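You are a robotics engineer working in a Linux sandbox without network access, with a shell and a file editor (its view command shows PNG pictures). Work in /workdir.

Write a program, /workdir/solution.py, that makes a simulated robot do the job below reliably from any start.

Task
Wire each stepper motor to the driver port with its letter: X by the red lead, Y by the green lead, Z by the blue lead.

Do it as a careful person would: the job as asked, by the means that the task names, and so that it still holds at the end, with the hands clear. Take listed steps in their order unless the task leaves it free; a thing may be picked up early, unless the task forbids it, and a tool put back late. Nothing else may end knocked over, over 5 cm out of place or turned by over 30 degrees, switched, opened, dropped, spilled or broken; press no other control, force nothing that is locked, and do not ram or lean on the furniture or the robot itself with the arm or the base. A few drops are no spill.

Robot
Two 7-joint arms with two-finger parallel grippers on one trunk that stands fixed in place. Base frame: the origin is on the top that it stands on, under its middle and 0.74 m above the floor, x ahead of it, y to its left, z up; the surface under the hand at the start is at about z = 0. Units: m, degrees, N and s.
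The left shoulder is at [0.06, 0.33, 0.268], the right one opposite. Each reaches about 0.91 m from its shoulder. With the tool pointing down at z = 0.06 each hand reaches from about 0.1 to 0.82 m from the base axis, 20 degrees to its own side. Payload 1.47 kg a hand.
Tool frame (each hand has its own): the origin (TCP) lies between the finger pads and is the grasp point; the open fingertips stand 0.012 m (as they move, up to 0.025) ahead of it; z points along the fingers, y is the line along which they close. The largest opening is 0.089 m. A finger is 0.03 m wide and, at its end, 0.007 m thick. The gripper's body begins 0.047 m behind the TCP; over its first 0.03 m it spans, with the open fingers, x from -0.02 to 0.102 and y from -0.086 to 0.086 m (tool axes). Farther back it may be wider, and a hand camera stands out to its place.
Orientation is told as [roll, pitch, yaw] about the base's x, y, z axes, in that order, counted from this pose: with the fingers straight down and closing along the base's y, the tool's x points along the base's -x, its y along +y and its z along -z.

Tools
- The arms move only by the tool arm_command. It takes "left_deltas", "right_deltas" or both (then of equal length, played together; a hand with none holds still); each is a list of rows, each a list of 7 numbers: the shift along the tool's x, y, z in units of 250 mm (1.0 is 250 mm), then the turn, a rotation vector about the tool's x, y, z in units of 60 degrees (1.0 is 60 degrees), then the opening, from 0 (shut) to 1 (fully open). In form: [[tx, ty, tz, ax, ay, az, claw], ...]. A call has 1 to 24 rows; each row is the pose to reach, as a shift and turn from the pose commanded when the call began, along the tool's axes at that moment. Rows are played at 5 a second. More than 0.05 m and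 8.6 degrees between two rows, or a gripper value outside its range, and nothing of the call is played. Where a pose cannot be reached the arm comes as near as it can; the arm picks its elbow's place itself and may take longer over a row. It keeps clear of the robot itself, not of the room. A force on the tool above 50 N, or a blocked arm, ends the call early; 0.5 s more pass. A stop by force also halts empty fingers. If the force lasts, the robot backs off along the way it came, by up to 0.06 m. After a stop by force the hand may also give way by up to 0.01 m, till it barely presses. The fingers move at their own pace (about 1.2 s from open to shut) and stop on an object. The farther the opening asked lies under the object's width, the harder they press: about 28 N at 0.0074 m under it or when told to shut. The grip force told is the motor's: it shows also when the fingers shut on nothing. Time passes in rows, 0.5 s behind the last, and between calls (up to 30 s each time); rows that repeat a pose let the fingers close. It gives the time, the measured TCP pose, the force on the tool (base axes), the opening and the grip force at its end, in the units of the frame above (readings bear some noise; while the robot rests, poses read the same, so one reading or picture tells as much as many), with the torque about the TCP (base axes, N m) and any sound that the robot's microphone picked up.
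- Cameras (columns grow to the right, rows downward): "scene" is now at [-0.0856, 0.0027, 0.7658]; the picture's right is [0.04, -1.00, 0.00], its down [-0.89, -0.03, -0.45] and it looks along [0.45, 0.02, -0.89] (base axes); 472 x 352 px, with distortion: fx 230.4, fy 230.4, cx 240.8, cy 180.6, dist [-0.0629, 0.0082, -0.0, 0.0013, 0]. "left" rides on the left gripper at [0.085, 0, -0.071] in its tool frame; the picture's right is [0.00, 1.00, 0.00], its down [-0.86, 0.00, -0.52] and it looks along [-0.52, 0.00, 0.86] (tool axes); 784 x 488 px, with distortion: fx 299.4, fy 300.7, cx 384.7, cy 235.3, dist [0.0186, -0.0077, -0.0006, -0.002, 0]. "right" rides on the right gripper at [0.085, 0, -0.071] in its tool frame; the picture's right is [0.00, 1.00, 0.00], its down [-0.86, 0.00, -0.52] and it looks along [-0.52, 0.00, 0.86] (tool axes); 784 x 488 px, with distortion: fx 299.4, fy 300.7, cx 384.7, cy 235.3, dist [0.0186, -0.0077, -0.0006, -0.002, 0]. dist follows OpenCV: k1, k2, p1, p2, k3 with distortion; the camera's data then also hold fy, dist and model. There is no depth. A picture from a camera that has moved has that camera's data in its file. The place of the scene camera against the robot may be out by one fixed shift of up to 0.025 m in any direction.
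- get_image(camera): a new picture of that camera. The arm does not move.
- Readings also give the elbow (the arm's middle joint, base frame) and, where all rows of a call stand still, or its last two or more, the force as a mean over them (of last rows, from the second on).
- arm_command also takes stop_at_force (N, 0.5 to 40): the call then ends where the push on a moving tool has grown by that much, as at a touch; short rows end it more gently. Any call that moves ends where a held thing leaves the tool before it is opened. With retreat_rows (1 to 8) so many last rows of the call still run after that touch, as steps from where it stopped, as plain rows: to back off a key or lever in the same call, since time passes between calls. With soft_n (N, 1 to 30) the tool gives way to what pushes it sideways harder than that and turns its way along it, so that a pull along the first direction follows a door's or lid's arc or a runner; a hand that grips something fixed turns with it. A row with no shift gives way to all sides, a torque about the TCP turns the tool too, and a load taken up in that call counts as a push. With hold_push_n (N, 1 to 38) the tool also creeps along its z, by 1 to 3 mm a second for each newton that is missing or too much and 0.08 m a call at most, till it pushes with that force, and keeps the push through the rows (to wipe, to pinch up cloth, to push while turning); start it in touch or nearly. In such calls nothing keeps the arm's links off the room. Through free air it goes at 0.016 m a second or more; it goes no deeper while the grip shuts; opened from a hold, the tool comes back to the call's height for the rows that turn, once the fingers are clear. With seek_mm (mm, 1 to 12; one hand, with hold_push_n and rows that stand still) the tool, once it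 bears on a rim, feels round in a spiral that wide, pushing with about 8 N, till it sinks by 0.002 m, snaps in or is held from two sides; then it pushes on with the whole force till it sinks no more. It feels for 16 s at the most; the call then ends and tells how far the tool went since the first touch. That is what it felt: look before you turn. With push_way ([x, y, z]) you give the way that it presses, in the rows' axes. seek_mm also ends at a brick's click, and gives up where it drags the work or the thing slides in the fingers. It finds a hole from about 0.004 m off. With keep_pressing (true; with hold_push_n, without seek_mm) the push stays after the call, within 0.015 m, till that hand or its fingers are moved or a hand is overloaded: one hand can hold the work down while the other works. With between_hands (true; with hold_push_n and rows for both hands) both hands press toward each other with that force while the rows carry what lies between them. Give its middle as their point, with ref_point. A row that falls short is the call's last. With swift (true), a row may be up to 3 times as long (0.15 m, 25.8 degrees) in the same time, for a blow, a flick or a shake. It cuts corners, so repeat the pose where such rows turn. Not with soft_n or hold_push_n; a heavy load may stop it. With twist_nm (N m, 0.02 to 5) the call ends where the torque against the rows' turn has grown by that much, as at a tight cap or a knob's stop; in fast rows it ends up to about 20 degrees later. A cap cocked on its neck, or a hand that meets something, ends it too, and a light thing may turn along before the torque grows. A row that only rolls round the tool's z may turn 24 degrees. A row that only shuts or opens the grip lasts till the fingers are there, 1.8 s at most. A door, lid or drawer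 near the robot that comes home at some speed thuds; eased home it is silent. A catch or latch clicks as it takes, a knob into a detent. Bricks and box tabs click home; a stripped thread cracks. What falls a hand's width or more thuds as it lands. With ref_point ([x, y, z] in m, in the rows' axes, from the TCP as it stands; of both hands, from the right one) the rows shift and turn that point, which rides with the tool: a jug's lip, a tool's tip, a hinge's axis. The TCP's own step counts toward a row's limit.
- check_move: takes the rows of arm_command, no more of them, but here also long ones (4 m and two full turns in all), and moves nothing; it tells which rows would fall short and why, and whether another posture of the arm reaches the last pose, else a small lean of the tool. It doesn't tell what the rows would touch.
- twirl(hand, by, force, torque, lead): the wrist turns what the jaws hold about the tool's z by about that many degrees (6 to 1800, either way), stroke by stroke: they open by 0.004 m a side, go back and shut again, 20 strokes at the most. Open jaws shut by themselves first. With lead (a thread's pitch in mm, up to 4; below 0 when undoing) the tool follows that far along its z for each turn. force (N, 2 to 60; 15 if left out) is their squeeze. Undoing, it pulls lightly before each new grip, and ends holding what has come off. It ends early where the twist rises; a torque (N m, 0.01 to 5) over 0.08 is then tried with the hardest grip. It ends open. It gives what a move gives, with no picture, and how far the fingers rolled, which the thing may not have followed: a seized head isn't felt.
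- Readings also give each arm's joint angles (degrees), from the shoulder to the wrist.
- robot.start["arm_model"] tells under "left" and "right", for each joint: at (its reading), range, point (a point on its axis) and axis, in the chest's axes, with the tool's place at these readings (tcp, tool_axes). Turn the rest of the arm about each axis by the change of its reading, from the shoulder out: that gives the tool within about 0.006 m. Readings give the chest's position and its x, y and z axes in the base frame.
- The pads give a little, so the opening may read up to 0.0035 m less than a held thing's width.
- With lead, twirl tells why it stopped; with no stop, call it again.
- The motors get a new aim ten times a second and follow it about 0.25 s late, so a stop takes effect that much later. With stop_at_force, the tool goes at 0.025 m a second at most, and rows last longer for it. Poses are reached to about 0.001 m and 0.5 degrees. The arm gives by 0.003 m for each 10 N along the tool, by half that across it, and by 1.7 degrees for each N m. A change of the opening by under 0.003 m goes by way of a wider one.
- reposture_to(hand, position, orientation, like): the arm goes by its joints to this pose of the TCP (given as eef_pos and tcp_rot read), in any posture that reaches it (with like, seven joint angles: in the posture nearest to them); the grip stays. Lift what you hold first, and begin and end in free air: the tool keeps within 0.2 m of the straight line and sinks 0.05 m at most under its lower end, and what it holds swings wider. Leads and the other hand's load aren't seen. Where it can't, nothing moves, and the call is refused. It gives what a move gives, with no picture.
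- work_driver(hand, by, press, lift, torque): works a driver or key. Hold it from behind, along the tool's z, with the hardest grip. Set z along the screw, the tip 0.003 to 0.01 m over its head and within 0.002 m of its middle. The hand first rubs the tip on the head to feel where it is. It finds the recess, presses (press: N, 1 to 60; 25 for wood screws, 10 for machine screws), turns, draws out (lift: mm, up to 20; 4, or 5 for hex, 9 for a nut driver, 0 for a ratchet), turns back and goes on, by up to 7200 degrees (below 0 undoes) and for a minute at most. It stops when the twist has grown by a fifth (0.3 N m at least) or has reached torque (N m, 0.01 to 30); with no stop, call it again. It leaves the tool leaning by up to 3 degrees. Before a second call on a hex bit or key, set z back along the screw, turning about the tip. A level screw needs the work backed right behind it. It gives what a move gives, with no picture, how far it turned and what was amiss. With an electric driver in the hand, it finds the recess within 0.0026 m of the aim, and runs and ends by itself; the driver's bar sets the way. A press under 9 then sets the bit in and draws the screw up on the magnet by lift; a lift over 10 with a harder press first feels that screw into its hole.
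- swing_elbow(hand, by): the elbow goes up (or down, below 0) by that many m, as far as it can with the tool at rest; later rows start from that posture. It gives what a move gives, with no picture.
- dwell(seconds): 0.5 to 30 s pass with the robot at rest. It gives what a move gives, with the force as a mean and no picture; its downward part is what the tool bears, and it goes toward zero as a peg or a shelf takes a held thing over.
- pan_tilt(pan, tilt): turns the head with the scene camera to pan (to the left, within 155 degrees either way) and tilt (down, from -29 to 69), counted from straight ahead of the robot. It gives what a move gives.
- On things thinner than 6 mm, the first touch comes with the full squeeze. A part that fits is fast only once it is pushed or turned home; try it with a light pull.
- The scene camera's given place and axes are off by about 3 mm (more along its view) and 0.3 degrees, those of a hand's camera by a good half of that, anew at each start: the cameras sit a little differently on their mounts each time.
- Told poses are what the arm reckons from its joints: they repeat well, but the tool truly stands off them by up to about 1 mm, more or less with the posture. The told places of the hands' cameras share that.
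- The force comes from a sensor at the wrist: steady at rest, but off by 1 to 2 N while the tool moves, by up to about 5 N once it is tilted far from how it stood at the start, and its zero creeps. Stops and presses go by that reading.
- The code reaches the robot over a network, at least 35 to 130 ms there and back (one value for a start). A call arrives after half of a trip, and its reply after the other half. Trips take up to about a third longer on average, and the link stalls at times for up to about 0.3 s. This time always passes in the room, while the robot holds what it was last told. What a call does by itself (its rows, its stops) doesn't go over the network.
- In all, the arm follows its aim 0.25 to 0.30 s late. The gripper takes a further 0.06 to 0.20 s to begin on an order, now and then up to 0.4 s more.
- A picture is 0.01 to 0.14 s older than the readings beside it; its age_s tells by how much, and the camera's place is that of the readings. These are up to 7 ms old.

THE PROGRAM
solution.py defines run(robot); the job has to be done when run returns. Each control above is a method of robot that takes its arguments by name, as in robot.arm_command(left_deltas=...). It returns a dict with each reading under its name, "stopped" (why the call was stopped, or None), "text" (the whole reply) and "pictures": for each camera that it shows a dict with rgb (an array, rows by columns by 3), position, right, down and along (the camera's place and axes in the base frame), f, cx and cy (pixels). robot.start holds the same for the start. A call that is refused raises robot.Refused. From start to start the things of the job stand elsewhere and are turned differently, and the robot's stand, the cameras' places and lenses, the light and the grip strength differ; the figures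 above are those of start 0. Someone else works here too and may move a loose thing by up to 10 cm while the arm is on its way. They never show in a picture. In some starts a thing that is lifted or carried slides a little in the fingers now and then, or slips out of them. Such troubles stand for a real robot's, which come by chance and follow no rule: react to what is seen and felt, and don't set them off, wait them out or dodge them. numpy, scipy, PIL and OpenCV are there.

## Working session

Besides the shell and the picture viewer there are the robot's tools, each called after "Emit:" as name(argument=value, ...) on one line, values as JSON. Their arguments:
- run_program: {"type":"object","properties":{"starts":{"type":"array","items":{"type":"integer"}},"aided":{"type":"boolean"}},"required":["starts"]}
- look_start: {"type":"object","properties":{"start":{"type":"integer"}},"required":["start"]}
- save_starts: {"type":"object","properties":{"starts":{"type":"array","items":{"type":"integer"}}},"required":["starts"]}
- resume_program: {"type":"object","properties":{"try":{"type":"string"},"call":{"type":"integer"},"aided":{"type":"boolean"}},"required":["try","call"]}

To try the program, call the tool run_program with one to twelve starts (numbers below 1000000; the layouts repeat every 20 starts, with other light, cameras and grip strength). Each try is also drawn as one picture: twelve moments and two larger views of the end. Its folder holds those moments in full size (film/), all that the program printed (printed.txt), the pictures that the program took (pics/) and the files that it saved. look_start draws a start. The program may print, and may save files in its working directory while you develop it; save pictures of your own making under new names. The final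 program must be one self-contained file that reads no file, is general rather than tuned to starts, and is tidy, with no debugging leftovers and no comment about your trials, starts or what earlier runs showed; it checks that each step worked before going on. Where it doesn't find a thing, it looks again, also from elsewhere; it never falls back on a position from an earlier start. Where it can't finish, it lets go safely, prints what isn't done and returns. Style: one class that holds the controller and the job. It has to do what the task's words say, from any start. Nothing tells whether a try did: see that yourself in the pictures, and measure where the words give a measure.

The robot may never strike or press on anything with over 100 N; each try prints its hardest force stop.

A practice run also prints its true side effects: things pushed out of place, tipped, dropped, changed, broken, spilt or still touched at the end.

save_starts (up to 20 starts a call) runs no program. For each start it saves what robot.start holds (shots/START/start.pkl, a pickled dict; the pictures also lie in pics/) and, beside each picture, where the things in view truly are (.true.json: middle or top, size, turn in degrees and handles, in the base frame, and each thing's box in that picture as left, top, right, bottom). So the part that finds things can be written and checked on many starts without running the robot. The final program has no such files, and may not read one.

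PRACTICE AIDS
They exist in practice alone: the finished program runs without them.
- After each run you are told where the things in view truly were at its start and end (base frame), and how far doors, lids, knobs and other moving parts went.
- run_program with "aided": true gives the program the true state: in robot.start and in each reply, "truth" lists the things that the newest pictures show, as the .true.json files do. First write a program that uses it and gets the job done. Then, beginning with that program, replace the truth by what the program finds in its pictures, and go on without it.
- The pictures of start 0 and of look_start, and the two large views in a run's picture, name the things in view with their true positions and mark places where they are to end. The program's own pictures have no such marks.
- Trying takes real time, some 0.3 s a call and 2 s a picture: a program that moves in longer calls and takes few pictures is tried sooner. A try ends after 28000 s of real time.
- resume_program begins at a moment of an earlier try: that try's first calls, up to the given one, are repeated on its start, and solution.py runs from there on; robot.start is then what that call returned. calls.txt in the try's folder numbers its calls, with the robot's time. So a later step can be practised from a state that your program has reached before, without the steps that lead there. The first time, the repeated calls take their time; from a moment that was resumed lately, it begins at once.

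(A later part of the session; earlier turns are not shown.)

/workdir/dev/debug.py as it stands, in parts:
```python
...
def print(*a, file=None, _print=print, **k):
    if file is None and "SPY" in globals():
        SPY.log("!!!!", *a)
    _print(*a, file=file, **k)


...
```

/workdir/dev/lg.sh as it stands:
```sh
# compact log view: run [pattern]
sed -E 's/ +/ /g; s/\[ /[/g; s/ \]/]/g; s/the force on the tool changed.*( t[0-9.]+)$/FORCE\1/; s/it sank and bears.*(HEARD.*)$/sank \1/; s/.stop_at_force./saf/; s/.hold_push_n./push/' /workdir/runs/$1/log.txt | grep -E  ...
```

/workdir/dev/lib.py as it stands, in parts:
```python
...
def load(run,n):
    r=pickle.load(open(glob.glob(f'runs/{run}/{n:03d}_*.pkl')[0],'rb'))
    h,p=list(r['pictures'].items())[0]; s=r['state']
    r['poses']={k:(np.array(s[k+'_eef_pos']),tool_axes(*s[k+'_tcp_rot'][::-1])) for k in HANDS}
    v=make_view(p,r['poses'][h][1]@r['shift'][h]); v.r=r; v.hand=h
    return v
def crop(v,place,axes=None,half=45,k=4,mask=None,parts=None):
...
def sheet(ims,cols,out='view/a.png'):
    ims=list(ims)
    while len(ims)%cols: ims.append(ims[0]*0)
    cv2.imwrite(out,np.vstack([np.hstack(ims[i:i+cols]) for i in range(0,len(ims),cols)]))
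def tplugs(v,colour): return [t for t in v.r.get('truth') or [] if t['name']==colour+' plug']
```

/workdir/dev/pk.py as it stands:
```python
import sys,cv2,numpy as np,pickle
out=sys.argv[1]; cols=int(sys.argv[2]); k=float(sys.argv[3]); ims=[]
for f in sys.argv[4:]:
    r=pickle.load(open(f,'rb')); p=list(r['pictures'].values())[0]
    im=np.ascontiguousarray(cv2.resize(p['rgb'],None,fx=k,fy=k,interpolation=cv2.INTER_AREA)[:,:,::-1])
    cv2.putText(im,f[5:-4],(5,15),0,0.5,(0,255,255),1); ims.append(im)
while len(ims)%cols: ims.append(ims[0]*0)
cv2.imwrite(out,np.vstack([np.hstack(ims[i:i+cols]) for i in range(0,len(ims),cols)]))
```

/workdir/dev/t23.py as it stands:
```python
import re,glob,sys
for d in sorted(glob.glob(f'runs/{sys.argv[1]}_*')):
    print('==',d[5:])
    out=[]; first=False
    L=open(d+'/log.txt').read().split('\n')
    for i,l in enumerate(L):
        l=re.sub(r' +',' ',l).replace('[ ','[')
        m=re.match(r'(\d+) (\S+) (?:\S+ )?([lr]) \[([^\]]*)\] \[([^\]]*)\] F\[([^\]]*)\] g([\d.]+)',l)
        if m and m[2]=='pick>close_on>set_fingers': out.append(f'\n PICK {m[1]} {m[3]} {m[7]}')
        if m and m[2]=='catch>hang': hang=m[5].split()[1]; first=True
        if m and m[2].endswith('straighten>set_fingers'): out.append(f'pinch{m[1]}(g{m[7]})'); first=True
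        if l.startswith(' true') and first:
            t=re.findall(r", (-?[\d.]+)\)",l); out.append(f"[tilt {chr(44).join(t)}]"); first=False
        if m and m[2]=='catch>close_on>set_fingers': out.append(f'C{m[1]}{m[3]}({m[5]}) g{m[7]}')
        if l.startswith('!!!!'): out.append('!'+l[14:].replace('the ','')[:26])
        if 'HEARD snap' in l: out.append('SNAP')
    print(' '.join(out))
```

Emit:
run_program(starts=[116,117,118,119,106,108,109,111], aided=true)

```text
start 116: the program ran to its end; ended at 900 s after 700 calls; force stops 0; side effects: none; picture: runs/025_start116/film.png
truly, at the start (base frame, m): red motor lead middle [0.28, -0.19, 0.003]; red plug middle [0.399, -0.231, 0.007], turned -121.0 degrees; red plug middle [0.373, -0.276, 0.007], turned -121.0 degrees; green motor lead middle [0.454, -0.013, 0.003]; green plug middle [0.403, -0.13, 0.007], turned 145.0 degrees; green plug middle [0.36, -0.1, 0.007], turned 145.0 degrees; blue motor lead middle [0.256, 0.292, 0.003]; blue plug middle [0.369, 0.341, 0.007], turned -72.0 degrees; blue plug middle [0.385, 0.292, 0.007], turned -72.0 degrees; stepper driver unit middle [0.285, 0.058, 0.017], turned 90.0 degrees; motor test rig middle [0.19, 0.065, 0.036], turned 90.0 degrees; dry box hood middle [0.235, -0.41, 0.1], turned 165.0 degrees; humidity gauge middle [0.42, -0.415, 0.01], turned 90.0 degrees
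truly, at the end (base frame, m): red motor lead middle [0.23, 0.105, 0.104]; red plug middle [0.183, 0.217, 0.046], turned 90.0 degrees; red plug middle [0.278, -0.005, 0.04], turned 90.0 degrees; green motor lead middle [0.207, 0.024, 0.156]; green plug middle [0.183, -0.033, 0.046], turned 90.0 degrees; green plug middle [0.278, 0.037, 0.04], turned 90.0 degrees; blue motor lead middle [0.217, 0.048, 0.118]; blue plug middle [0.278, 0.079, 0.04], turned 91.0 degrees; blue plug middle [0.183, 0.092, 0.046], turned 90.0 degrees; dry box hood middle [0.235, -0.41, 0.1], turned 165.0 degrees; stepper driver unit middle [0.285, 0.058, 0.017], turned 90.0 degrees; humidity gauge middle [0.42, -0.415, 0.01], turned 90.0 degrees; motor test rig middle [0.19, 0.065, 0.036], turned 90.0 degrees
Setback: a pose is out of reach.
All three motors are wired.

start 117: the program ran to its end; ended at 979 s after 739 calls; force stops 0; side effects: none; picture: runs/025_start117/film.png
truly, at the start (base frame, m): red motor lead middle [0.226, -0.142, 0.003]; red plug middle [0.347, -0.105, 0.007], turned -84.0 degrees; red plug middle [0.352, -0.157, 0.007], turned -85.0 degrees; green motor lead middle [0.366, 0.123, 0.003]; green plug middle [0.442, 0.026, 0.007], turned -146.0 degrees; green plug middle [0.399, -0.003, 0.007], turned -146.0 degrees; blue motor lead middle [0.296, 0.275, 0.003]; blue plug middle [0.396, 0.301, 0.007], turned -59.0 degrees; blue plug middle [0.423, 0.256, 0.007], turned -59.0 degrees; stepper driver unit middle [0.29, 0.065, 0.017], turned 90.0 degrees; motor test rig middle [0.191, 0.078, 0.036], turned 85.0 degrees; dry box hood middle [0.235, -0.41, 0.1], turned 165.0 degrees
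truly, at the end (base frame, m): red motor lead middle [0.219, 0.107, 0.101]; red plug middle [0.198, 0.23, 0.046], turned 86.0 degrees; red plug middle [0.283, 0.002, 0.039], turned 90.0 degrees; green motor lead middle [0.224, 0.002, 0.161]; green plug middle [0.175, -0.019, 0.046], turned 85.0 degrees; green plug middle [0.283, 0.044, 0.04], turned 90.0 degrees; blue motor lead middle [0.224, 0.058, 0.081]; blue plug middle [0.283, 0.086, 0.04], turned 90.0 degrees; blue plug middle [0.187, 0.106, 0.046], turned 84.0 degrees; stepper driver unit middle [0.29, 0.065, 0.017], turned 90.0 degrees; dry box hood middle [0.235, -0.41, 0.1], turned 165.0 degrees; humidity gauge middle [0.42, -0.415, 0.01], turned 90.0 degrees; motor test rig middle [0.191, 0.078, 0.036], turned 85.0 degrees
Setback: the hanging plug would not sit in the fingers.
All three motors are wired.

start 118: the program ran to its end; ended at 828 s after 669 calls; force stops 0; side effects: none; picture: runs/025_start118/film.png
truly, at the start (base frame, m): red motor lead middle [0.293, -0.179, 0.003]; red plug middle [0.394, -0.102, 0.007], turned -64.0 degrees; red plug middle [0.416, -0.149, 0.007], turned -64.0 degrees; green motor lead middle [0.355, 0.145, 0.003]; green plug middle [0.426, 0.04, 0.007], turned -157.0 degrees; green plug middle [0.378, 0.02, 0.007], turned -157.0 degrees; blue motor lead middle [0.262, 0.259, 0.004]; blue plug middle [0.378, 0.284, 0.007], turned -77.0 degrees; blue plug middle [0.39, 0.234, 0.007], turned -77.0 degrees; stepper driver unit middle [0.287, 0.045, 0.017], turned 87.0 degrees; dry box hood middle [0.235, -0.41, 0.1], turned 165.0 degrees; humidity gauge middle [0.42, -0.415, 0.01], turned 90.0 degrees; motor test rig middle [0.192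, 0.048, 0.036], turned 93.0 degrees; desiccant pod middle [0.415, -0.505, 0.009], turned 90.0 degrees
truly, at the end (base frame, m): red motor lead middle [0.215, 0.085, 0.149]; red plug middle [0.277, -0.017, 0.04], turned 88.0 degrees; red plug middle [0.178, 0.2, 0.046], turned 92.0 degrees; green motor lead middle [0.219, -0.001, 0.16]; green plug middle [0.19, -0.05, 0.046], turned 92.0 degrees; green plug middle [0.279, 0.024, 0.04], turned 87.0 degrees; blue motor lead middle [0.21, 0.043, 0.154]; blue plug middle [0.184, 0.075, 0.046], turned 92.0 degrees; blue plug middle [0.281, 0.066, 0.04], turned 86.0 degrees; stepper driver unit middle [0.287, 0.045, 0.017], turned 87.0 degrees; motor test rig middle [0.192, 0.048, 0.036], turned 93.0 degrees; dry box hood middle [0.235, -0.41, 0.1], turned 165.0 degrees; humidity gauge middle [0.42, -0.415, 0.01], turned 90.0 degrees
All three motors are wired.

start 119: the program ran to its end; ended at 851 s after 598 calls; force stops 0; side effects: none; picture: runs/025_start119/film.png
truly, at the start (base frame, m): red motor lead middle [0.328, -0.203, 0.003]; red plug middle [0.437, -0.138, 0.007], turned -71.0 degrees; red plug middle [0.454, -0.187, 0.007], turned -71.0 degrees; green motor lead middle [0.35, 0.052, 0.003]; green plug middle [0.382, -0.062, 0.007], turned -163.0 degrees; green plug middle [0.332, -0.077, 0.007], turned -163.0 degrees; blue motor lead middle [0.315, 0.313, 0.003]; blue plug middle [0.427, 0.372, 0.007], turned -74.0 degrees; blue plug middle [0.441, 0.322, 0.007], turned -74.0 degrees; stepper driver unit middle [0.287, 0.05, 0.017], turned 84.0 degrees; dry box hood middle [0.235, -0.41, 0.1], turned 165.0 degrees; humidity gauge middle [0.42, -0.415, 0.01],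 turned 90.0 degrees; motor test rig middle [0.19, 0.065, 0.036], turned 90.0 degrees
truly, at the end (base frame, m): red motor lead middle [0.33, -0.211, 0.003]; red plug middle [0.446, -0.186, 0.007], turned -91.0 degrees; red plug middle [0.457, -0.201, 0.007], turned -77.0 degrees; green motor lead middle [0.243, -0.019, 0.153]; green plug middle [0.278, 0.029, 0.04], turned 84.0 degrees; green plug middle [0.183, -0.033, 0.046], turned 89.0 degrees; blue motor lead middle [0.223, 0.1, 0.159]; blue plug middle [0.183, 0.092, 0.046], turned 90.0 degrees; blue plug middle [0.282, 0.071, 0.04], turned 84.0 degrees; stepper driver unit middle [0.287, 0.05, 0.017], turned 84.0 degrees; motor test rig middle [0.19, 0.065, 0.036], turned 90.0 degrees; dry box hood middle [0.235, -0.41, 0.1], turned 165.0 degrees; humidity gauge middle [0.42, -0.415, 0.01], turned 90.0 degrees
Setback: a plug slipped out of the fingers.
Setback: a plug slipped out of the fingers.
Setback: a plug slipped out of the fingers.
Setback: a plug slipped out of the fingers.
Setback: no red plug lies free.
Setback: no red plug lies free.
Setback: no red plug lies free.
Setback: no red plug lies free.
Setback: no red plug lies free.
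Setback: no red plug lies free.
Not done: the red lead is not in the motor's X port.
Not done: the red lead is not in the driver's X port.

start 106: the program ran to its end; ended at 855 s after 679 calls; force stops 0; side effects: none; picture: runs/025_start106/film.png
truly, at the start (base frame, m): red motor lead middle [0.179, -0.205, 0.003]; red plug middle [0.303, -0.182, 0.007], turned -91.0 degrees; red plug middle [0.302, -0.234, 0.007], turned -91.0 degrees; green motor lead middle [0.459, 0.059, 0.003]; green plug middle [0.43, -0.065, 0.007], turned 155.0 degrees; green plug middle [0.383, -0.043, 0.007], turned 155.0 degrees; blue motor lead middle [0.293, 0.261, 0.003]; blue plug middle [0.413, 0.266, 0.007], turned -88.0 degrees; blue plug middle [0.415, 0.214, 0.007], turned -88.0 degrees; stepper driver unit middle [0.296, 0.065, 0.017], turned 89.0 degrees; motor test rig middle [0.193, 0.065, 0.036], turned 85.0 degrees; dry box hood middle [0.235, -0.41, 0.1], turned 165.0 degrees; humidity gauge middle [0.42, -0.415, 0.01], turned 90.0 degrees
truly, at the end (base frame, m): red motor lead middle [0.226, 0.103, 0.148]; red plug middle [0.289, 0.002, 0.039], turned 89.0 degrees; red plug middle [0.198, 0.217, 0.046], turned 86.0 degrees; green motor lead middle [0.209, 0.033, 0.153]; green plug middle [0.178, -0.032, 0.046], turned 85.0 degrees; green plug middle [0.289, 0.044, 0.04], turned 90.0 degrees; blue motor lead middle [0.226, 0.049, 0.111]; blue plug middle [0.289, 0.086, 0.04], turned 89.0 degrees; blue plug middle [0.188, 0.093, 0.046], turned 85.0 degrees; stepper driver unit middle [0.296, 0.065, 0.017], turned 89.0 degrees; motor test rig middle [0.193, 0.065, 0.036], turned 85.0 degrees; dry box hood middle [0.235, -0.41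, 0.1], turned 165.0 degrees; humidity gauge middle [0.42, -0.415, 0.01], turned 90.0 degrees
All three motors are wired.

start 108: the program ran to its end; ended at 868 s after 667 calls; force stops 0; side effects: none; picture: runs/025_start108/film.png
truly, at the start (base frame, m): red motor lead middle [0.261, -0.198, 0.003]; red plug middle [0.351, -0.109, 0.007], turned -57.0 degrees; red plug middle [0.379, -0.152, 0.007], turned -57.0 degrees; green motor lead middle [0.493, 0.203, 0.003]; green plug middle [0.464, 0.079, 0.007], turned 155.0 degrees; green plug middle [0.417, 0.101, 0.007], turned 155.0 degrees; blue motor lead middle [0.29, 0.292, 0.003]; blue plug middle [0.415, 0.312, 0.007], turned -93.0 degrees; blue plug middle [0.412, 0.26, 0.007], turned -93.0 degrees; stepper driver unit middle [0.29, 0.065, 0.017], turned 90.0 degrees; motor test rig middle [0.198, 0.047, 0.036], turned 88.0 degrees; dry box hood middle [0.235, -0.41, 0.1], turned 165.0 degrees; humidity gauge middle [0.42, -0.415, 0.01], turned 90.0 degrees
truly, at the end (base frame, m): red motor lead middle [0.219, 0.088, 0.103]; red plug middle [0.196, 0.199, 0.046], turned 88.0 degrees; red plug middle [0.283, 0.002, 0.04], turned 89.0 degrees; green motor lead middle [0.212, 0.003, 0.158]; green plug middle [0.187, -0.051, 0.046], turned 88.0 degrees; green plug middle [0.283, 0.044, 0.04], turned 90.0 degrees; blue motor lead middle [0.23, 0.041, 0.114]; blue plug middle [0.283, 0.086, 0.04], turned 90.0 degrees; blue plug middle [0.192, 0.074, 0.046], turned 87.0 degrees; stepper driver unit middle [0.29, 0.065, 0.017], turned 90.0 degrees; dry box hood middle [0.235, -0.41, 0.1], turned 165.0 degrees; humidity gauge middle [0.42, -0.415, 0.01], turned 90.0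 degrees; motor test rig middle [0.198, 0.047, 0.036], turned 88.0 degrees
Setback: a plug slipped out of the fingers.
All three motors are wired.

start 109: the program ran to its end; ended at 1646 s after 1113 calls; force stops 0; side effects: none; picture: runs/025_start109/film.png
truly, at the start (base frame, m): red motor lead middle [0.184, -0.237, 0.003]; red plug middle [0.311, -0.238, 0.007], turned -102.0 degrees; red plug middle [0.3, -0.289, 0.007], turned -102.0 degrees; green motor lead middle [0.483, 0.092, 0.003]; green plug middle [0.46, -0.033, 0.007], turned 158.0 degrees; green plug middle [0.412, -0.013, 0.007], turned 158.0 degrees; blue motor lead middle [0.333, 0.249, 0.003]; blue plug middle [0.437, 0.321, 0.007], turned -67.0 degrees; blue plug middle [0.457, 0.273, 0.007], turned -67.0 degrees; stepper driver unit middle [0.29, 0.064, 0.017], turned 87.0 degrees; dry box hood middle [0.235, -0.41, 0.1], turned 165.0 degrees; motor test rig middle [0.183, 0.066, 0.036], turned 93.0 degrees; humidity gauge middle [0.42, -0.415, 0.01], turned 90.0 degrees
truly, at the end (base frame, m): red motor lead middle [0.184, -0.237, 0.003]; red plug middle [0.311, -0.238, 0.007], turned -102.0 degrees; red plug middle [0.3, -0.289, 0.007], turned -102.0 degrees; green motor lead middle [0.422, 0.031, 0.004]; green plug middle [0.319, -0.134, 0.007], turned 142.0 degrees; green plug middle [0.399, 0.226, 0.007], turned 11.0 degrees; blue motor lead middle [0.21, 0.141, 0.136]; blue plug middle [0.284, 0.085, 0.04], turned -92.0 degrees; blue plug middle [0.175, 0.093, 0.046], turned -88.0 degrees; stepper driver unit middle [0.29, 0.064, 0.017], turned 87.0 degrees; dry box hood middle [0.235, -0.41, 0.1], turned 165.0 degrees; motor test rig middle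 [0.183, 0.066, 0.036], turned 93.0 degrees; humidity gauge middle [0.42, -0.415, 0.01], turned 90.0 degrees; desiccant pod middle [0.415, -0.505, 0.009], turned 90.0 degrees; dry box base middle [0.295, -0.655, 0.02], turned 90.0 degrees
Setback: a plug slipped out of the fingers.
Setback: a plug slipped out of the fingers.
Setback: the hanging plug would not sit in the fingers.
Setback: a plug slipped out of the fingers.
Setback: the blue plug is not where it was expected.
Setback: the blue plug is not where it was expected.
Setback: the blue plug is not where it was expected.
Setback: the blue plug is not where it was expected.
Setback: the blue plug is not where it was expected.
Setback: a plug slipped out of the fingers.
Not done: the red lead is not in the motor's X port.
Not done: the red lead is not in the driver's X port.
Not done: the green lead is not in the motor's Y port.
Not done: the green lead is not in the driver's Y port.

start 111: the program ran to its end; ended at 872 s after 673 calls; force stops 0; side effects: none; picture: runs/025_start111/film.png
truly, at the start (base frame, m): red motor lead middle [0.326, -0.18, 0.003]; red plug middle [0.439, -0.123, 0.007], turned -75.0 degrees; red plug middle [0.452, -0.174, 0.007], turned -75.0 degrees; green motor lead middle [0.411, 0.088, 0.003]; green plug middle [0.444, -0.035, 0.007], turned -177.0 degrees; green plug middle [0.392, -0.038, 0.007], turned -177.0 degrees; blue motor lead middle [0.262, 0.264, 0.003]; blue plug middle [0.367, 0.254, 0.007], turned -80.0 degrees; blue plug middle [0.376, 0.203, 0.007], turned -80.0 degrees; stepper driver unit middle [0.306, 0.082, 0.017], turned 96.0 degrees; motor test rig middle [0.207, 0.073, 0.036], turned 90.0 degrees; dry box hood middle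 [0.235, -0.41, 0.1], turned 165.0 degrees; humidity gauge middle [0.42, -0.415, 0.01], turned 90.0 degrees
truly, at the end (base frame, m): red motor lead middle [0.256, 0.121, 0.152]; red plug middle [0.306, 0.019, 0.04], turned 96.0 degrees; red plug middle [0.2, 0.225, 0.046], turned 91.0 degrees; green motor lead middle [0.247, 0.025, 0.158]; green plug middle [0.301, 0.06, 0.04], turned 96.0 degrees; green plug middle [0.2, -0.025, 0.046], turned 90.0 degrees; blue motor lead middle [0.23, 0.061, 0.148]; blue plug middle [0.2, 0.101, 0.046], turned 90.0 degrees; blue plug middle [0.297, 0.102, 0.04], turned 96.0 degrees; stepper driver unit middle [0.306, 0.082, 0.017], turned 96.0 degrees; motor test rig middle [0.207, 0.073, 0.036], turned 90.0 degrees; dry box hood middle [0.235, -0.41, 0.1], turned 165.0 degrees; humidity gauge middle [0.42, -0.415, 0.01], turned 90.0 degrees
All three motors are wired.
```

```bash
cd /workdir; python3 dev/t23.py 025; sh dev/lg.sh 025_start119 . 180 | grep -B3 -E 'slipped' | cut -c1-200; sh dev/lg.sh 025_start109 . 200 | grep -B3 -E 'slipped' | cut -c1-220;  sh dev/lg.sh 025_start116 . 260 | grep -B4 -E 'out of reach'
```

```text
== 025_start106

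 PICK 49 l 15.1 [tilt 17] C104r(-40 60 -82) g15.1 [tilt 6] C167l(-4 62 51) g14.9 SNAP SNAP 
 PICK 274 l 15.1 [tilt 8] C326r(19 63 -25) g15.1 [tilt 8] C390l(-16 58 27) g15.1 SNAP SNAP 
 PICK 494 l 15.1 [tilt 8] C548r(17 63 -37) g14.9 [tilt 8] C611l(-17 58 27) g14.9 SNAP SNAP ! motors are wired.
== 025_start108

 PICK 49 l 15.1 [tilt 6] C101r(-19 64 -68) g14.8 [tilt 9] C163l(18 60 73) g14.8 SNAP SNAP 
 PICK 263 l 15.1 [tilt 8] C313r(18 62 -26) g14.8 !a plug slipped out of fing [tilt 8] C380l(-15 58 25) g15.1 SNAP SNAP 
 PICK 476 r 15.1 [tilt 8] C532l(17 62 80) g14.8 [tilt 10] C604r(-17 58 -73) g14.8 SNAP SNAP ! motors are wired.
== 025_start109

 PICK 36 l 15.3 [tilt 8] C93r(19 63 -24) g15.3 !a plug slipped out of fing [tilt 7] C165r(17 66 -62) g15.3 !a plug slipped out of fing [tilt 7] C244r(-2 59 -50) g12.9 !hanging plug would not sit [tilt 7] C286r(18 62 -24) g15.0 [tilt 12] C349l(-11 52 28) g15.3 !a plug slipped out of fing [tilt 22] C427r(-20 49 -86) g15.0 [tilt 20] !blue plug is not where it  [tilt 21] !blue plug is not where it  [tilt 21] !blue plug is not where it  [tilt 21] !blue plug is not where it  [tilt 21] !blue plug is not where it  
 PICK 733 r 15.3 [tilt 21] C786l(-17 49 42) g15.3 [tilt 38] C851r(47 36 15) g15.0 [tilt 21] C916l(-58 73 -12) g15.3 SNAP SNAP 
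 PICK 1024 l 15.3 [tilt 8] C1074r(18 63 -26) g15.3 !a plug slipped out of fing ! red lead is not in motor' ! red lead is not in driver ! green lead is not in moto ! green lead is not in driv
== 025_start111

 PICK 37 l 15.2 [tilt 16] C93r(-36 61 -91) g14.7 [tilt 33] C164l(-54 47 28) g15.2 SNAP SNAP 
 PICK 267 l 15.2 [tilt 6] C318r(-20 64 -66) g15.2 [tilt 8] C381l(18 60 75) g14.7 SNAP SNAP 
 PICK 484 r 15.2 [tilt 8] C541l(-19 62 34) g14.7 [tilt 7] C606r(18 59 -33) g14.7 SNAP SNAP ! motors are wired.
== 025_start116

 PICK 36 l 15.2 [tilt 12] C95r(-29 61 -82) g14.8 [tilt 2] C159l(7 63 56) g14.8 SNAP SNAP 
 PICK 254 l 14.8 [tilt 8] C304r(19 62 -24) g15.2 [tilt 8] C367l(-16 58 27) g15.2 SNAP SNAP 
 PICK 459 r 14.8 [tilt 7] C523l(6 73 16) g13.1 !a pose is out of reach. [tilt 6] C571l(19 62 72) g14.8 [tilt 10] C639r(-18 60 -67) g14.8 SNAP SNAP ! motors are wired.
== 025_start117

 PICK 37 l 14.7 [tilt 33] C95r(-56 49 -126) g15.2 [tilt 19] C166l(-32 55 5) g14.7 SNAP SNAP 
 PICK 266 r 15.2 [tilt 15] C329l(-30 59 18) g15.2 [tilt 4] C397r(8 64 -76) g19.1 !hanging plug would not sit [tilt 3] C449r(5 61 -43) g15.2 SNAP SNAP 
 PICK 556 r 14.7 [tilt 7] C608l(17 62 69) g14.7 [tilt 10] C676r(-18 59 -67) g14.7 SNAP SNAP ! motors are wired.
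== 025_start118

 PICK 37 l 14.8 [tilt 4] C93r(-8 64 -62) g15.3 [tilt 19] C156l(-39 55 16) g14.8 SNAP SNAP 
 PICK 258 r 15.3 [tilt 8] C321l(-17 62 34) g14.8 [tilt 8] C383r(18 59 -30) g14.8 SNAP SNAP 
 PICK 492 r 14.8 [tilt 8] C545l(-18 63 34) g14.8 [tilt 7] C605r(18 59 -29) g14.8 SNAP SNAP ! motors are wired.
== 025_start119

 PICK 37 l 15.2 [tilt 8] C95r(19 63 -34) g15.2 !a plug slipped out of fing [tilt 7] C161l(-15 58 25) g15.2 SNAP SNAP 
 PICK 264 l 15.2 [tilt 19] C325r(-41 57 -120) g14.8 !a plug slipped out of fing [tilt 21] C383r(-45 59 -95) g15.2 !a plug slipped out of fing [tilt 21] C434r(-43 58 -106) g14.8 !a plug slipped out of fing [tilt 6] C496l(-9 60 46) g14.8 SNAP SNAP !no red plug lies free. !no red plug lies free. !no red plug lies free. !no red plug lies free. !no red plug lies free. !no red plug lies free. ! red lead is not in motor' ! red lead is not in driver
108 let_hang r [398.7 -128.5 336.8] [-5 2 -83] F[0.1 0.3 -0.6] g15.2 j[-83 27 126 112 -17 87 -49] s31 | l [398.8 150.7 412.1] [12 -1 -117] F[0.2 0.4 -0.3] g15.2 j[-98 35 144 113 -2
109 let_hang>mind_elbow swing_elbow r [398.8 -128.6 336.4] [-5 2 -83] F[0.1 0.2 -0.6] g15.2 j[-72 35 121 111 -25 90 -41] s43 t134.4
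111 let_hang r [399.5 -166.1 372.5] [0 -13 -90] F[0. 0.2 -0.4] g14.8 j[-74 27 126 104 -30 103 -37] s34 | l [399.7 182.6 376.4] [0 -9 -90] F[-0.1 0.2 -0.4] g0.0 j[-103 34 138 115 -1
!!!! Setback: a plug slipped out of the fingers.
--
335 let_hang r [396.1 -51.9 264.3] [-8 34 -70] F[1.2 -0.1 -0.6] g14.8 j[-75 21 106 121 14 66 -85] s24 | l [396. 88.2 483.1] [21 23 -167] F[-0.1 0.5 -0.5] g15.2 j[-92 39 150 113 -33
336 let_hang>mind_elbow swing_elbow r [395.9 -51.7 264.2] [-8 34 -70] F[1.1 -0.2 -0.7] g14.8 j[-65 40 103 122 -5 64 -69] s45 t444.1
338 let_hang r [395.4 -71.4 284.] [-8 25 -74] F[1.1 0. -0.1] g0.0 j[-72 36 111 121 -8 69 -63] s41 | l [396.5 104.9 463.9] [20 15 -153] F[0.1 0.4 -0.6] g15.2 j[-97 37 151 114 -29 77
!!!! Setback: a plug slipped out of the fingers.
--
391 let_hang r [395.4 -52.2 263.6] [-8 34 -70] F[1.4 0.2 -0.8] g15.2 j[-70 29 104 122 6 65 -80] s33 | l [396.1 88.3 482.4] [21 23 -166] F[0. 0.4 -0.1] g15.2 j[-94 39 151 114 -32 73
392 let_hang>mind_elbow swing_elbow r [395.6 -52.5 263.9] [-8 34 -70] F[1.5 -0.1 -0.5] g15.2 j[-65 41 103 122 -5 64 -69] s46 t530.9
394 let_hang r [398.4 -91.4 299.6] [-7 18 -76] F[1.4 0. -0.3] g0.0 j[-75 33 115 118 -10 75 -58] s38 | l [398.1 120.3 447.5] [19 9 -142] F[0. 0.1 -0.5] g15.2 j[-100 35 150 113 -25 7
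!!!! Setback: a plug slipped out of the fingers.
--
455 let_hang l [399.2 183.9 376.3] [0 -11 -90] F[-0.1 0.1 -0.8] g15.2 j[-100 37 137 116 -16 85 131] s40 {saf: 7} t633.0
457 let_hang r [399.8 -143.9 431.5] [0 -2 -85] F[1.1 0. -0.9] g14.8 j[-62 38 125 94 -32 108 -35] s54 | l [396.7 114.8 289.8] [-2 -33 -98] F[-0.5 0.6 -0.8] g14.8 j[-90 45 120 132 -9
459 let_hang r [399.6 -130.4 462.9] [-1 4 -82] F[0.9 -0.2 -0.9] g14.8 j[-59 37 124 88 -29 108 -37] s57 | l [395.6 77.9 245.5] [-2 -44 -104] F[-0.7 0.6 -0.7] g0.0 j[-80 50 107 137 -
!!!! Setback: a plug slipped out of the fingers.
107 let_hang r [398.3 -129.3 336.5] [-5 2 -83] F[-0.2 0. -0.5] g15.0 j[-82 27 125 112 -17 87 -49] s31 | l [399. 151. 411.6] [11 -1 -117] F[0.2 -0.1 -0.4] g15.3 j[-97 35 143 113 -24 85 113] s37 {saf: 7
108 let_hang>mind_elbow swing_elbow r [398.3 -129.3 336.] [-5 2 -83] F[-0.4 0.1 -0.6] g15.0 j[-71 36 121 111 -25 90 -42] s43 t127.8
110 let_hang r [399. -158.1 362.6] [-1 -9 -88] F[-0.7 0.2 0.3] g0.0 j[-74 30 125 107 -29 99 -38] s37 | l [399.3 175.3 386.4] [3 -8 -97] F[0.1 0. -0.5] g15.3 j[-102 34 140 115 -17 85 126] s36 {saf: 7} 
!!!! Setback: a plug slipped out of the fingers.
--
179 let_hang r [398. -129.3 336.] [-4 2 -83] F[0. -0.3 -0.5] g15.3 j[-82 28 125 112 -18 87 -48] s32 | l [398.8 151.8 412.1] [11 -1 -117] F[-0.1 -0.4 -0.1] g15.3 j[-91 38 141 113 -27 87 115] s42 {saf: 
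180 let_hang>mind_elbow swing_elbow r [398.1 -129.1 336.6] [-4 2 -83] F[0. -0.7 -0.5] g15.3 j[-71 36 121 111 -25 90 -41] s44 t254.5
182 let_hang r [399.9 -168. 371.4] [0 -13 -90] F[-0.1 0.1 0.2] g0.0 j[-74 28 126 105 -30 102 -36] s35 | l [400.3 184.2 376.4] [0 -9 -90] F[0.1 -0.4 -0.4] g15.3 j[-97 37 136 115 -18 87 133] s41 {saf: 7
!!!! Setback: a plug slipped out of the fingers.
--
363 catch r [419.5 -99.9 250.1] [0 50 -45] F[-0.2 -0.4 -3.9] g15.3 j[-59 48 89 112 0 78 -100] s53 {saf: 7} t528.8
STEP 363 Z grips right left ready right left seated
365 insert>approach r [411.5 -71.8 233.8] [0 50 -42] F[-0.6 0.2 -3.7] g0.0 j[-52 49 86 111 0 77 -100] s53 | l [411.5 194.8 233.4] [0 50 44] F[-0.1 0.3 -0.6] g15.0 j[-71 34 83 115 8 86 -119] s37 {saf: 
!!!! Setback: a plug slipped out of the fingers.
--
1084 let_hang>mind_elbow swing_elbow l [396.6 87.7 482.3] [20 24 -166] F[-0.2 0.8 0.] g15.3 j[-87 41 148 113 -37 76 73] s42 t1581.2
1086 let_hang r [397.2 -90.5 299.] [-7 18 -76] F[0.5 -0.1 -3.3] g15.3 j[-76 33 116 118 -10 74 -58] s38 | l [397.6 119.8 447.6] [18 10 -142] F[-0.3 0.4 -0.2] g15.0 j[-93 37 147 113 -30 82 93] s38 {saf:
1088 let_hang r [398.3 -126.3 334.2] [-4 3 -82] F[0.6 -0.2 -1.9] g0.0 j[-83 28 125 113 -17 86 -49] s31 | l [398.6 148.9 415.3] [12 -2 -118] F[-0.5 0.5 0.] g15.3 j[-97 36 144 113 -23 84 111] s37 {saf: 
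!!!! Setback: a plug slipped out of the fingers.
522 catch l [416.5 -46.9 167.9] [6 73 16] F[-4. 1.1 1.5] g31.9 j[5 75 57 49 5 117 -113] s55 t655.9
523 catch>close_on>set_fingers l [416.3 -47.1 167.9] [6 73 16] F[-4. 1.2 1.6] g13.1 j[5 75 57 49 5 117 -113] s55 t657.5
524 catch>open_and_back_off>let_go>set_fingers l [416.3 -47.1 167.8] [6 73 16] F[-4.1 1.2 1.4] g31.9 j[5 75 57 49 5 117 -113] s55 t659.2
525 catch>open_and_back_off CHECK left hand would fall short: row 3, 4 (row 3: the arm is stretched; short by 0.014 m and 0.0 degrees; no clear posture reaches the last pose from here; it does with the tool turned by [-8.0, -2.0, 29.0] degrees about the base a
!!!! Setback: a pose is out of reach.
```

```bash
cd /workdir; sh dev/lg.sh 025_start109 'find_plugs|true \[|!!!!|STEP|PIC' 170 | awk '/^STEP 43/,/^STEP 6/' | head -48;  sh dev/lg.sh 025_start119 'find_plugs|!!!!|PIC' 200 | tail -12
```

```text
STEP 436 Z grips left right ready left seated
STEP 461 Z grips left ready left seated
476 catch PIC 36 right
 true [([0.358, 0.091, 0.133], 156.0, 20)]
479 catch PIC 37 right
 true [([0.358, 0.091, 0.133], 156.0, 20)]
 find_plugs [354.3 90.4 125.] a[-29.9 -20.5 -93.2] w[92. -32.3 -22.4] m0.046
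500 catch PIC 38 right
 true [([0.383, 0.037, 0.143], 56.0, 21)]
503 catch PIC 39 right
 true [([0.383, 0.037, 0.143], 56.0, 21)]
506 catch PIC 40 right
 true [([0.383, 0.037, 0.143], 56.0, 21)]
 find_plugs none; best 0.203
 find_plugs none; best 0.245
 find_plugs none; best 0.189
 find_plugs none; best 0.163
!!!! Setback: the blue plug is not where it was expected.
STEP 506 Z grips left ready left seated
520 catch PIC 41 right
 true [([0.418, 0.08, 0.132], 91.0, 21)]
523 catch PIC 42 right
 true [([0.418, 0.08, 0.132], 91.0, 21)]
 find_plugs [415.1 82.6 123.7] a[-34.1 18.3 -92.2] w[2.2 98.2 18.7] m0.082
534 catch PIC 43 right
 true [([0.391, 0.036, 0.141], 39.0, 22)]
537 catch PIC 44 right
 true [([0.391, 0.036, 0.141], 39.0, 22)]
540 catch PIC 45 right
 true [([0.391, 0.036, 0.141], 39.0, 22)]
 find_plugs none; best 0.242
 find_plugs none; best 0.217
 find_plugs none; best 0.233
 find_plugs none; best 0.199
!!!! Setback: the blue plug is not where it was expected.
STEP 540 Z grips left ready left seated
555 catch PIC 46 right
 true [([0.391, 0.091, 0.128], 118.0, 21)]
558 catch PIC 47 right
 true [([0.391, 0.091, 0.128], 118.0, 21)]
 find_plugs [387.8 91.4 120.5] a[-37.9 0.6 -92.5] w[-43.4 88.2 18.4] m0.043
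571 catch PIC 48 right
 true [([0.391, 0.039, 0.144], 49.0, 22)]
574 catch PIC 49 right
 true [([0.391, 0.039, 0.144], 49.0, 22)]
577 catch PIC 50 right
 true [([0.391, 0.039, 0.144], 49.0, 22)]
 find_plugs none; best 0.193
 find_plugs none; best 0.137
!!!! Setback: no red plug lies free.
590 survey PIC 61 right
591 survey PIC 62 left
 find_plugs none; best 9.000
!!!! Setback: no red plug lies free.
597 survey PIC 63 right
598 survey PIC 64 left
 find_plugs none; best 0.322
!!!! Setback: no red plug lies free.
!!!! Not done: the red lead is not in the motor's X port.
!!!! Not done: the red lead is not in the driver's X port.
```

```bash
cd /workdir; cat > dev/t33.py <<'EOF'
exec(open('dev/lib.py').read())
ims=[]
for n in (38,39,40):
    v=load('025_start109',n); c=np.array([0.383,0.037,0.143])
    ims+=[crop(v,c,half=70,k=2),crop(v,c,half=70,k=2,mask='blue')]
for n in (53,54,61,62,63,64):
    v=load('025_start119',n); c=np.array([0.44,-0.19,0.007])
    ims+=[crop(v,c,half=70,k=2)]
sheet(ims,6)
EOF
python3 dev/t33.py; for n in 2 24 52 54; do python3 - <<EOF
exec(open('dev/lib.py').read())
import glob
f=sorted(glob.glob('runs/025_start119/*.pkl'))
if $n==2:
  last=None
  for i in range(1,len(f)+1):
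    v=load('025_start119',i); t=[(p['centre'],p['yaw']) for p in tplugs(v,'red')]
    if t and t!=last: print(i,f[i-1][-16:],t); last=t
EOF
done
```

```text
1 001_survey_r.pkl [([0.437, -0.138, 0.007], -71.0), ([0.454, -0.187, 0.007], -71.0)]
11 /011_catch_l.pkl [([0.446, -0.186, 0.007], -91.0), ([0.457, -0.201, 0.007], -77.0)]
```

View /workdir/view/a.png

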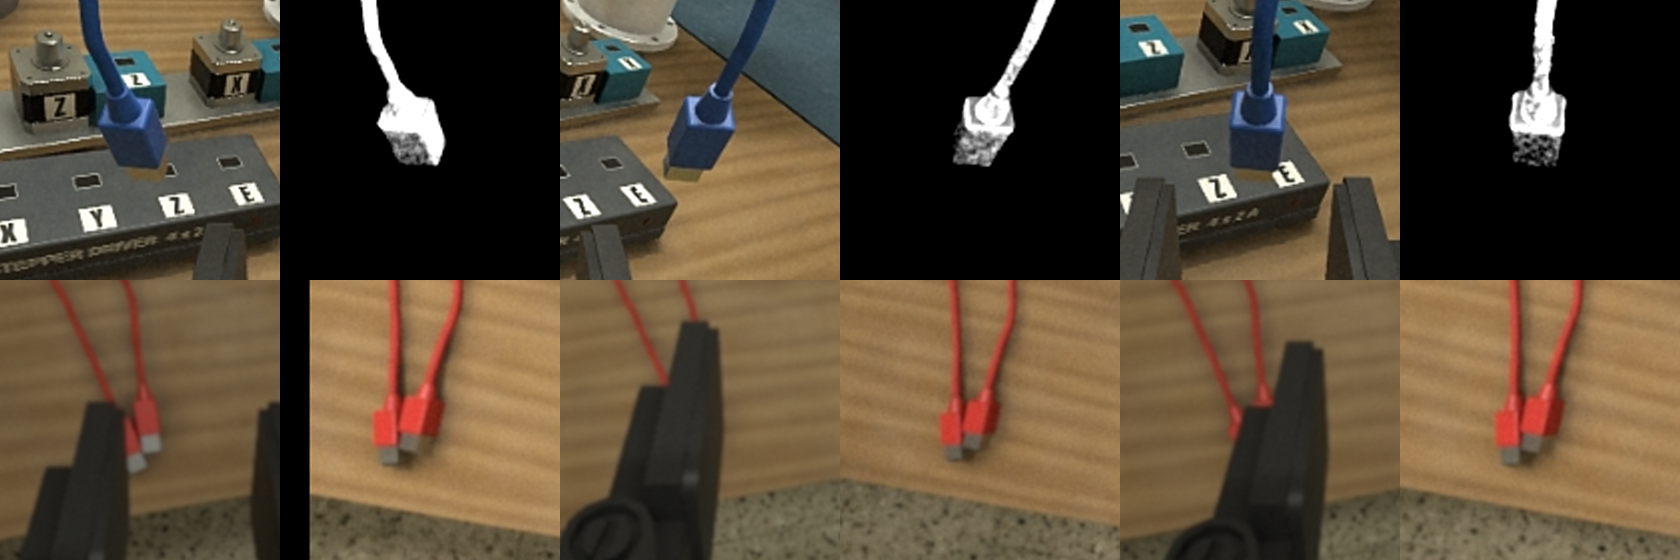

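```bash
cd /workdir; cat > dev/t34.py <<'EOF'
exec(open('dev/lib.py').read())
import os
for d in sorted(glob.glob('runs/02[35]_*')+glob.glob('runs/022_start10[0347]')+glob.glob('runs/022_start110')):
    run=d[5:]
    for h in 'rl':
        fs=sorted(glob.glob(f'{d}/*_{h}.pkl')); W=[];F=[]
        for f in fs[::4]:
            r=pickle.load(open(f,'rb')); im=list(r['pictures'].values())[0]['rgb'].astype(float)
            W.append(np.median(im[-8:-1,300:470].reshape(-1,3),axis=0))
        W=np.array(W); c=W/W.mean(axis=1,keepdims=True)
        print(run,h,'white',W.mean(0),'ratio',c.mean(0)*100,'sd',c.std(0)*100)
EOF
python3 dev/t34.py; python3 dev/pk.py view/a.png 2 0.8 runs/025_start109/03[89]_*.pkl  runs/025_start119/06[12]_*.pkl
```

```text
022_start100 r white [251.  251.1 248.7] ratio [100.3 100.4  99.3] sd [0.5 0.7 1.2]
022_start100 l white [206.3 203.4 191.3] ratio [104.1 101.7  94.2] sd [4.7 0.6 5.1]
022_start103 r white [201.8 197.2 187.4] ratio [105.4 101.1  93.5] sd [7.5 1.1 8.4]
022_start103 l white [231.4 234.7 239.7] ratio [ 98.4  99.7 101.9] sd [0.5 0.2 0.7]
022_start104 r white [224.6 222.1 216.9] ratio [103.  100.7  96.3] sd [5.5 1.  6.5]
022_start104 l white [253.  251.4 246.4] ratio [101.1 100.5  98.4] sd [1.4 0.6 1.9]
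022_start107 r white [161.  162.  158.2] ratio [101.8 101.2  97.1] sd [6.2 0.8 6.9]
022_start107 l white [247.5 251.  251.1] ratio [ 99.  100.5 100.5] sd [1.1 0.5 0.6]
022_start110 r white [97.  87.3 69.2] ratio [113.9 103.2  82.9] sd [10.5  2.1 10.1]
022_start110 l white [221.3 226.9 225.3] ratio [ 98.5 101.1 100.3] sd [0.6 0.7 0.6]
023_start101 r white [234.9 235.6 234.8] ratio [100.2 100.3  99.4] sd [1.9 0.9 2.8]
023_start101 l white [221.6 220.8 211.2] ratio [102.3 101.5  96.1] sd [3.7 1.  4.5]
023_start105 r white [158.8 150.1 137.4] ratio [109.1 101.1  89.9] sd [7.9 0.7 8.4]
023_start105 l white [240.2 234.4 228. ] ratio [102.7 100.1  97.2] sd [2.2 0.2 2.3]
023_start112 r white [247.8 243.8 231. ] ratio [103.  101.2  95.8] sd [1.9 0.8 2.5]
023_start112 l white [241.8 239.3 226. ] ratio [102.7 101.6  95.7] sd [2.1 1.1 3.2]
023_start113 r white [212.9 202.5 195.1] ratio [105.2  99.5  95.3] sd [3.  0.2 3.2]
023_start113 l white [246.3 239.3 233.5] ratio [102.9  99.8  97.3] sd [2.  0.2 2. ]
023_start114 r white [96.7 85.5 67.7] ratio [114.7 102.7  82.6] sd [12.9  2.  12.5]
023_start114 l white [203.3 215.9 223.8] ratio [ 94.8 100.7 104.4] sd [0.9 0.3 1.1]
023_start115 r white [172.  170.  165.5] ratio [102.2 100.6  97.2] sd [2.9 0.8 3.7]
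023_start115 l white [233.3 225.4 216. ] ratio [103.8 100.2  96. ] sd [1.2 0.5 0.8]
025_start106 r white [203.4 203.  191.7] ratio [102.2 101.9  95.9] sd [0.9 0.5 1.4]
025_start106 l white [226.9 226.2 213. ] ratio [102.4 102.   95.7] sd [1.3 1.  2.3]
025_start108 r white [187.6 183.5 175.5] ratio [104.1 100.9  95.1] sd [5.4 0.7 6.1]
025_start108 l white [219.1 228.8 230.6] ratio [ 96.9 101.2 101.9] sd [1.  0.3 1.1]
025_start109 r white [238.8 237.7 226.6] ratio [102.2 101.5  96.3] sd [2.2 1.1 3.2]
025_start109 l white [212.6 202.8 187.7] ratio [106.8 101.   92.2] sd [5.  0.6 5.6]
025_start111 r white [212.2 216.2 215.1] ratio [ 99.2 100.9  99.9] sd [1.4 0.8 2.2]
025_start111 l white [165.2 158.  150.6] ratio [105.3 100.2  94.5] sd [3.  0.8 3.7]
025_start116 r white [159.9 156.1 146.6] ratio [104.9 101.4  93.7] sd [5.3 0.8 6. ]
025_start116 l white [226.8 223.7 215.3] ratio [102.3 100.8  96.9] sd [1.  0.5 1.5]
025_start117 r white [190.3 189.6 187. ] ratio [101.5 100.6  97.9] sd [3.3 1.1 4.4]
025_start117 l white [202.4 204.2 198.2] ratio [101.  101.5  97.5] sd [2.9 1.  3.7]
025_start118 r white [199.5 195.8 191.3] ratio [103.2 100.5  96.3] sd [4.6 1.2 5.8]
025_start118 l white [223.2 224.6 219.2] ratio [100.4 101.1  98.5] sd [0.5 0.7 1.1]
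025_start119 r white [155.4 151.8 138.3] ratio [105.  102.3  92.7] sd [2.1 0.6 2.7]
025_start119 l white [243.  239.9 234.1] ratio [101.8 100.4  97.8] sd [1.8 0.4 2.1]
```

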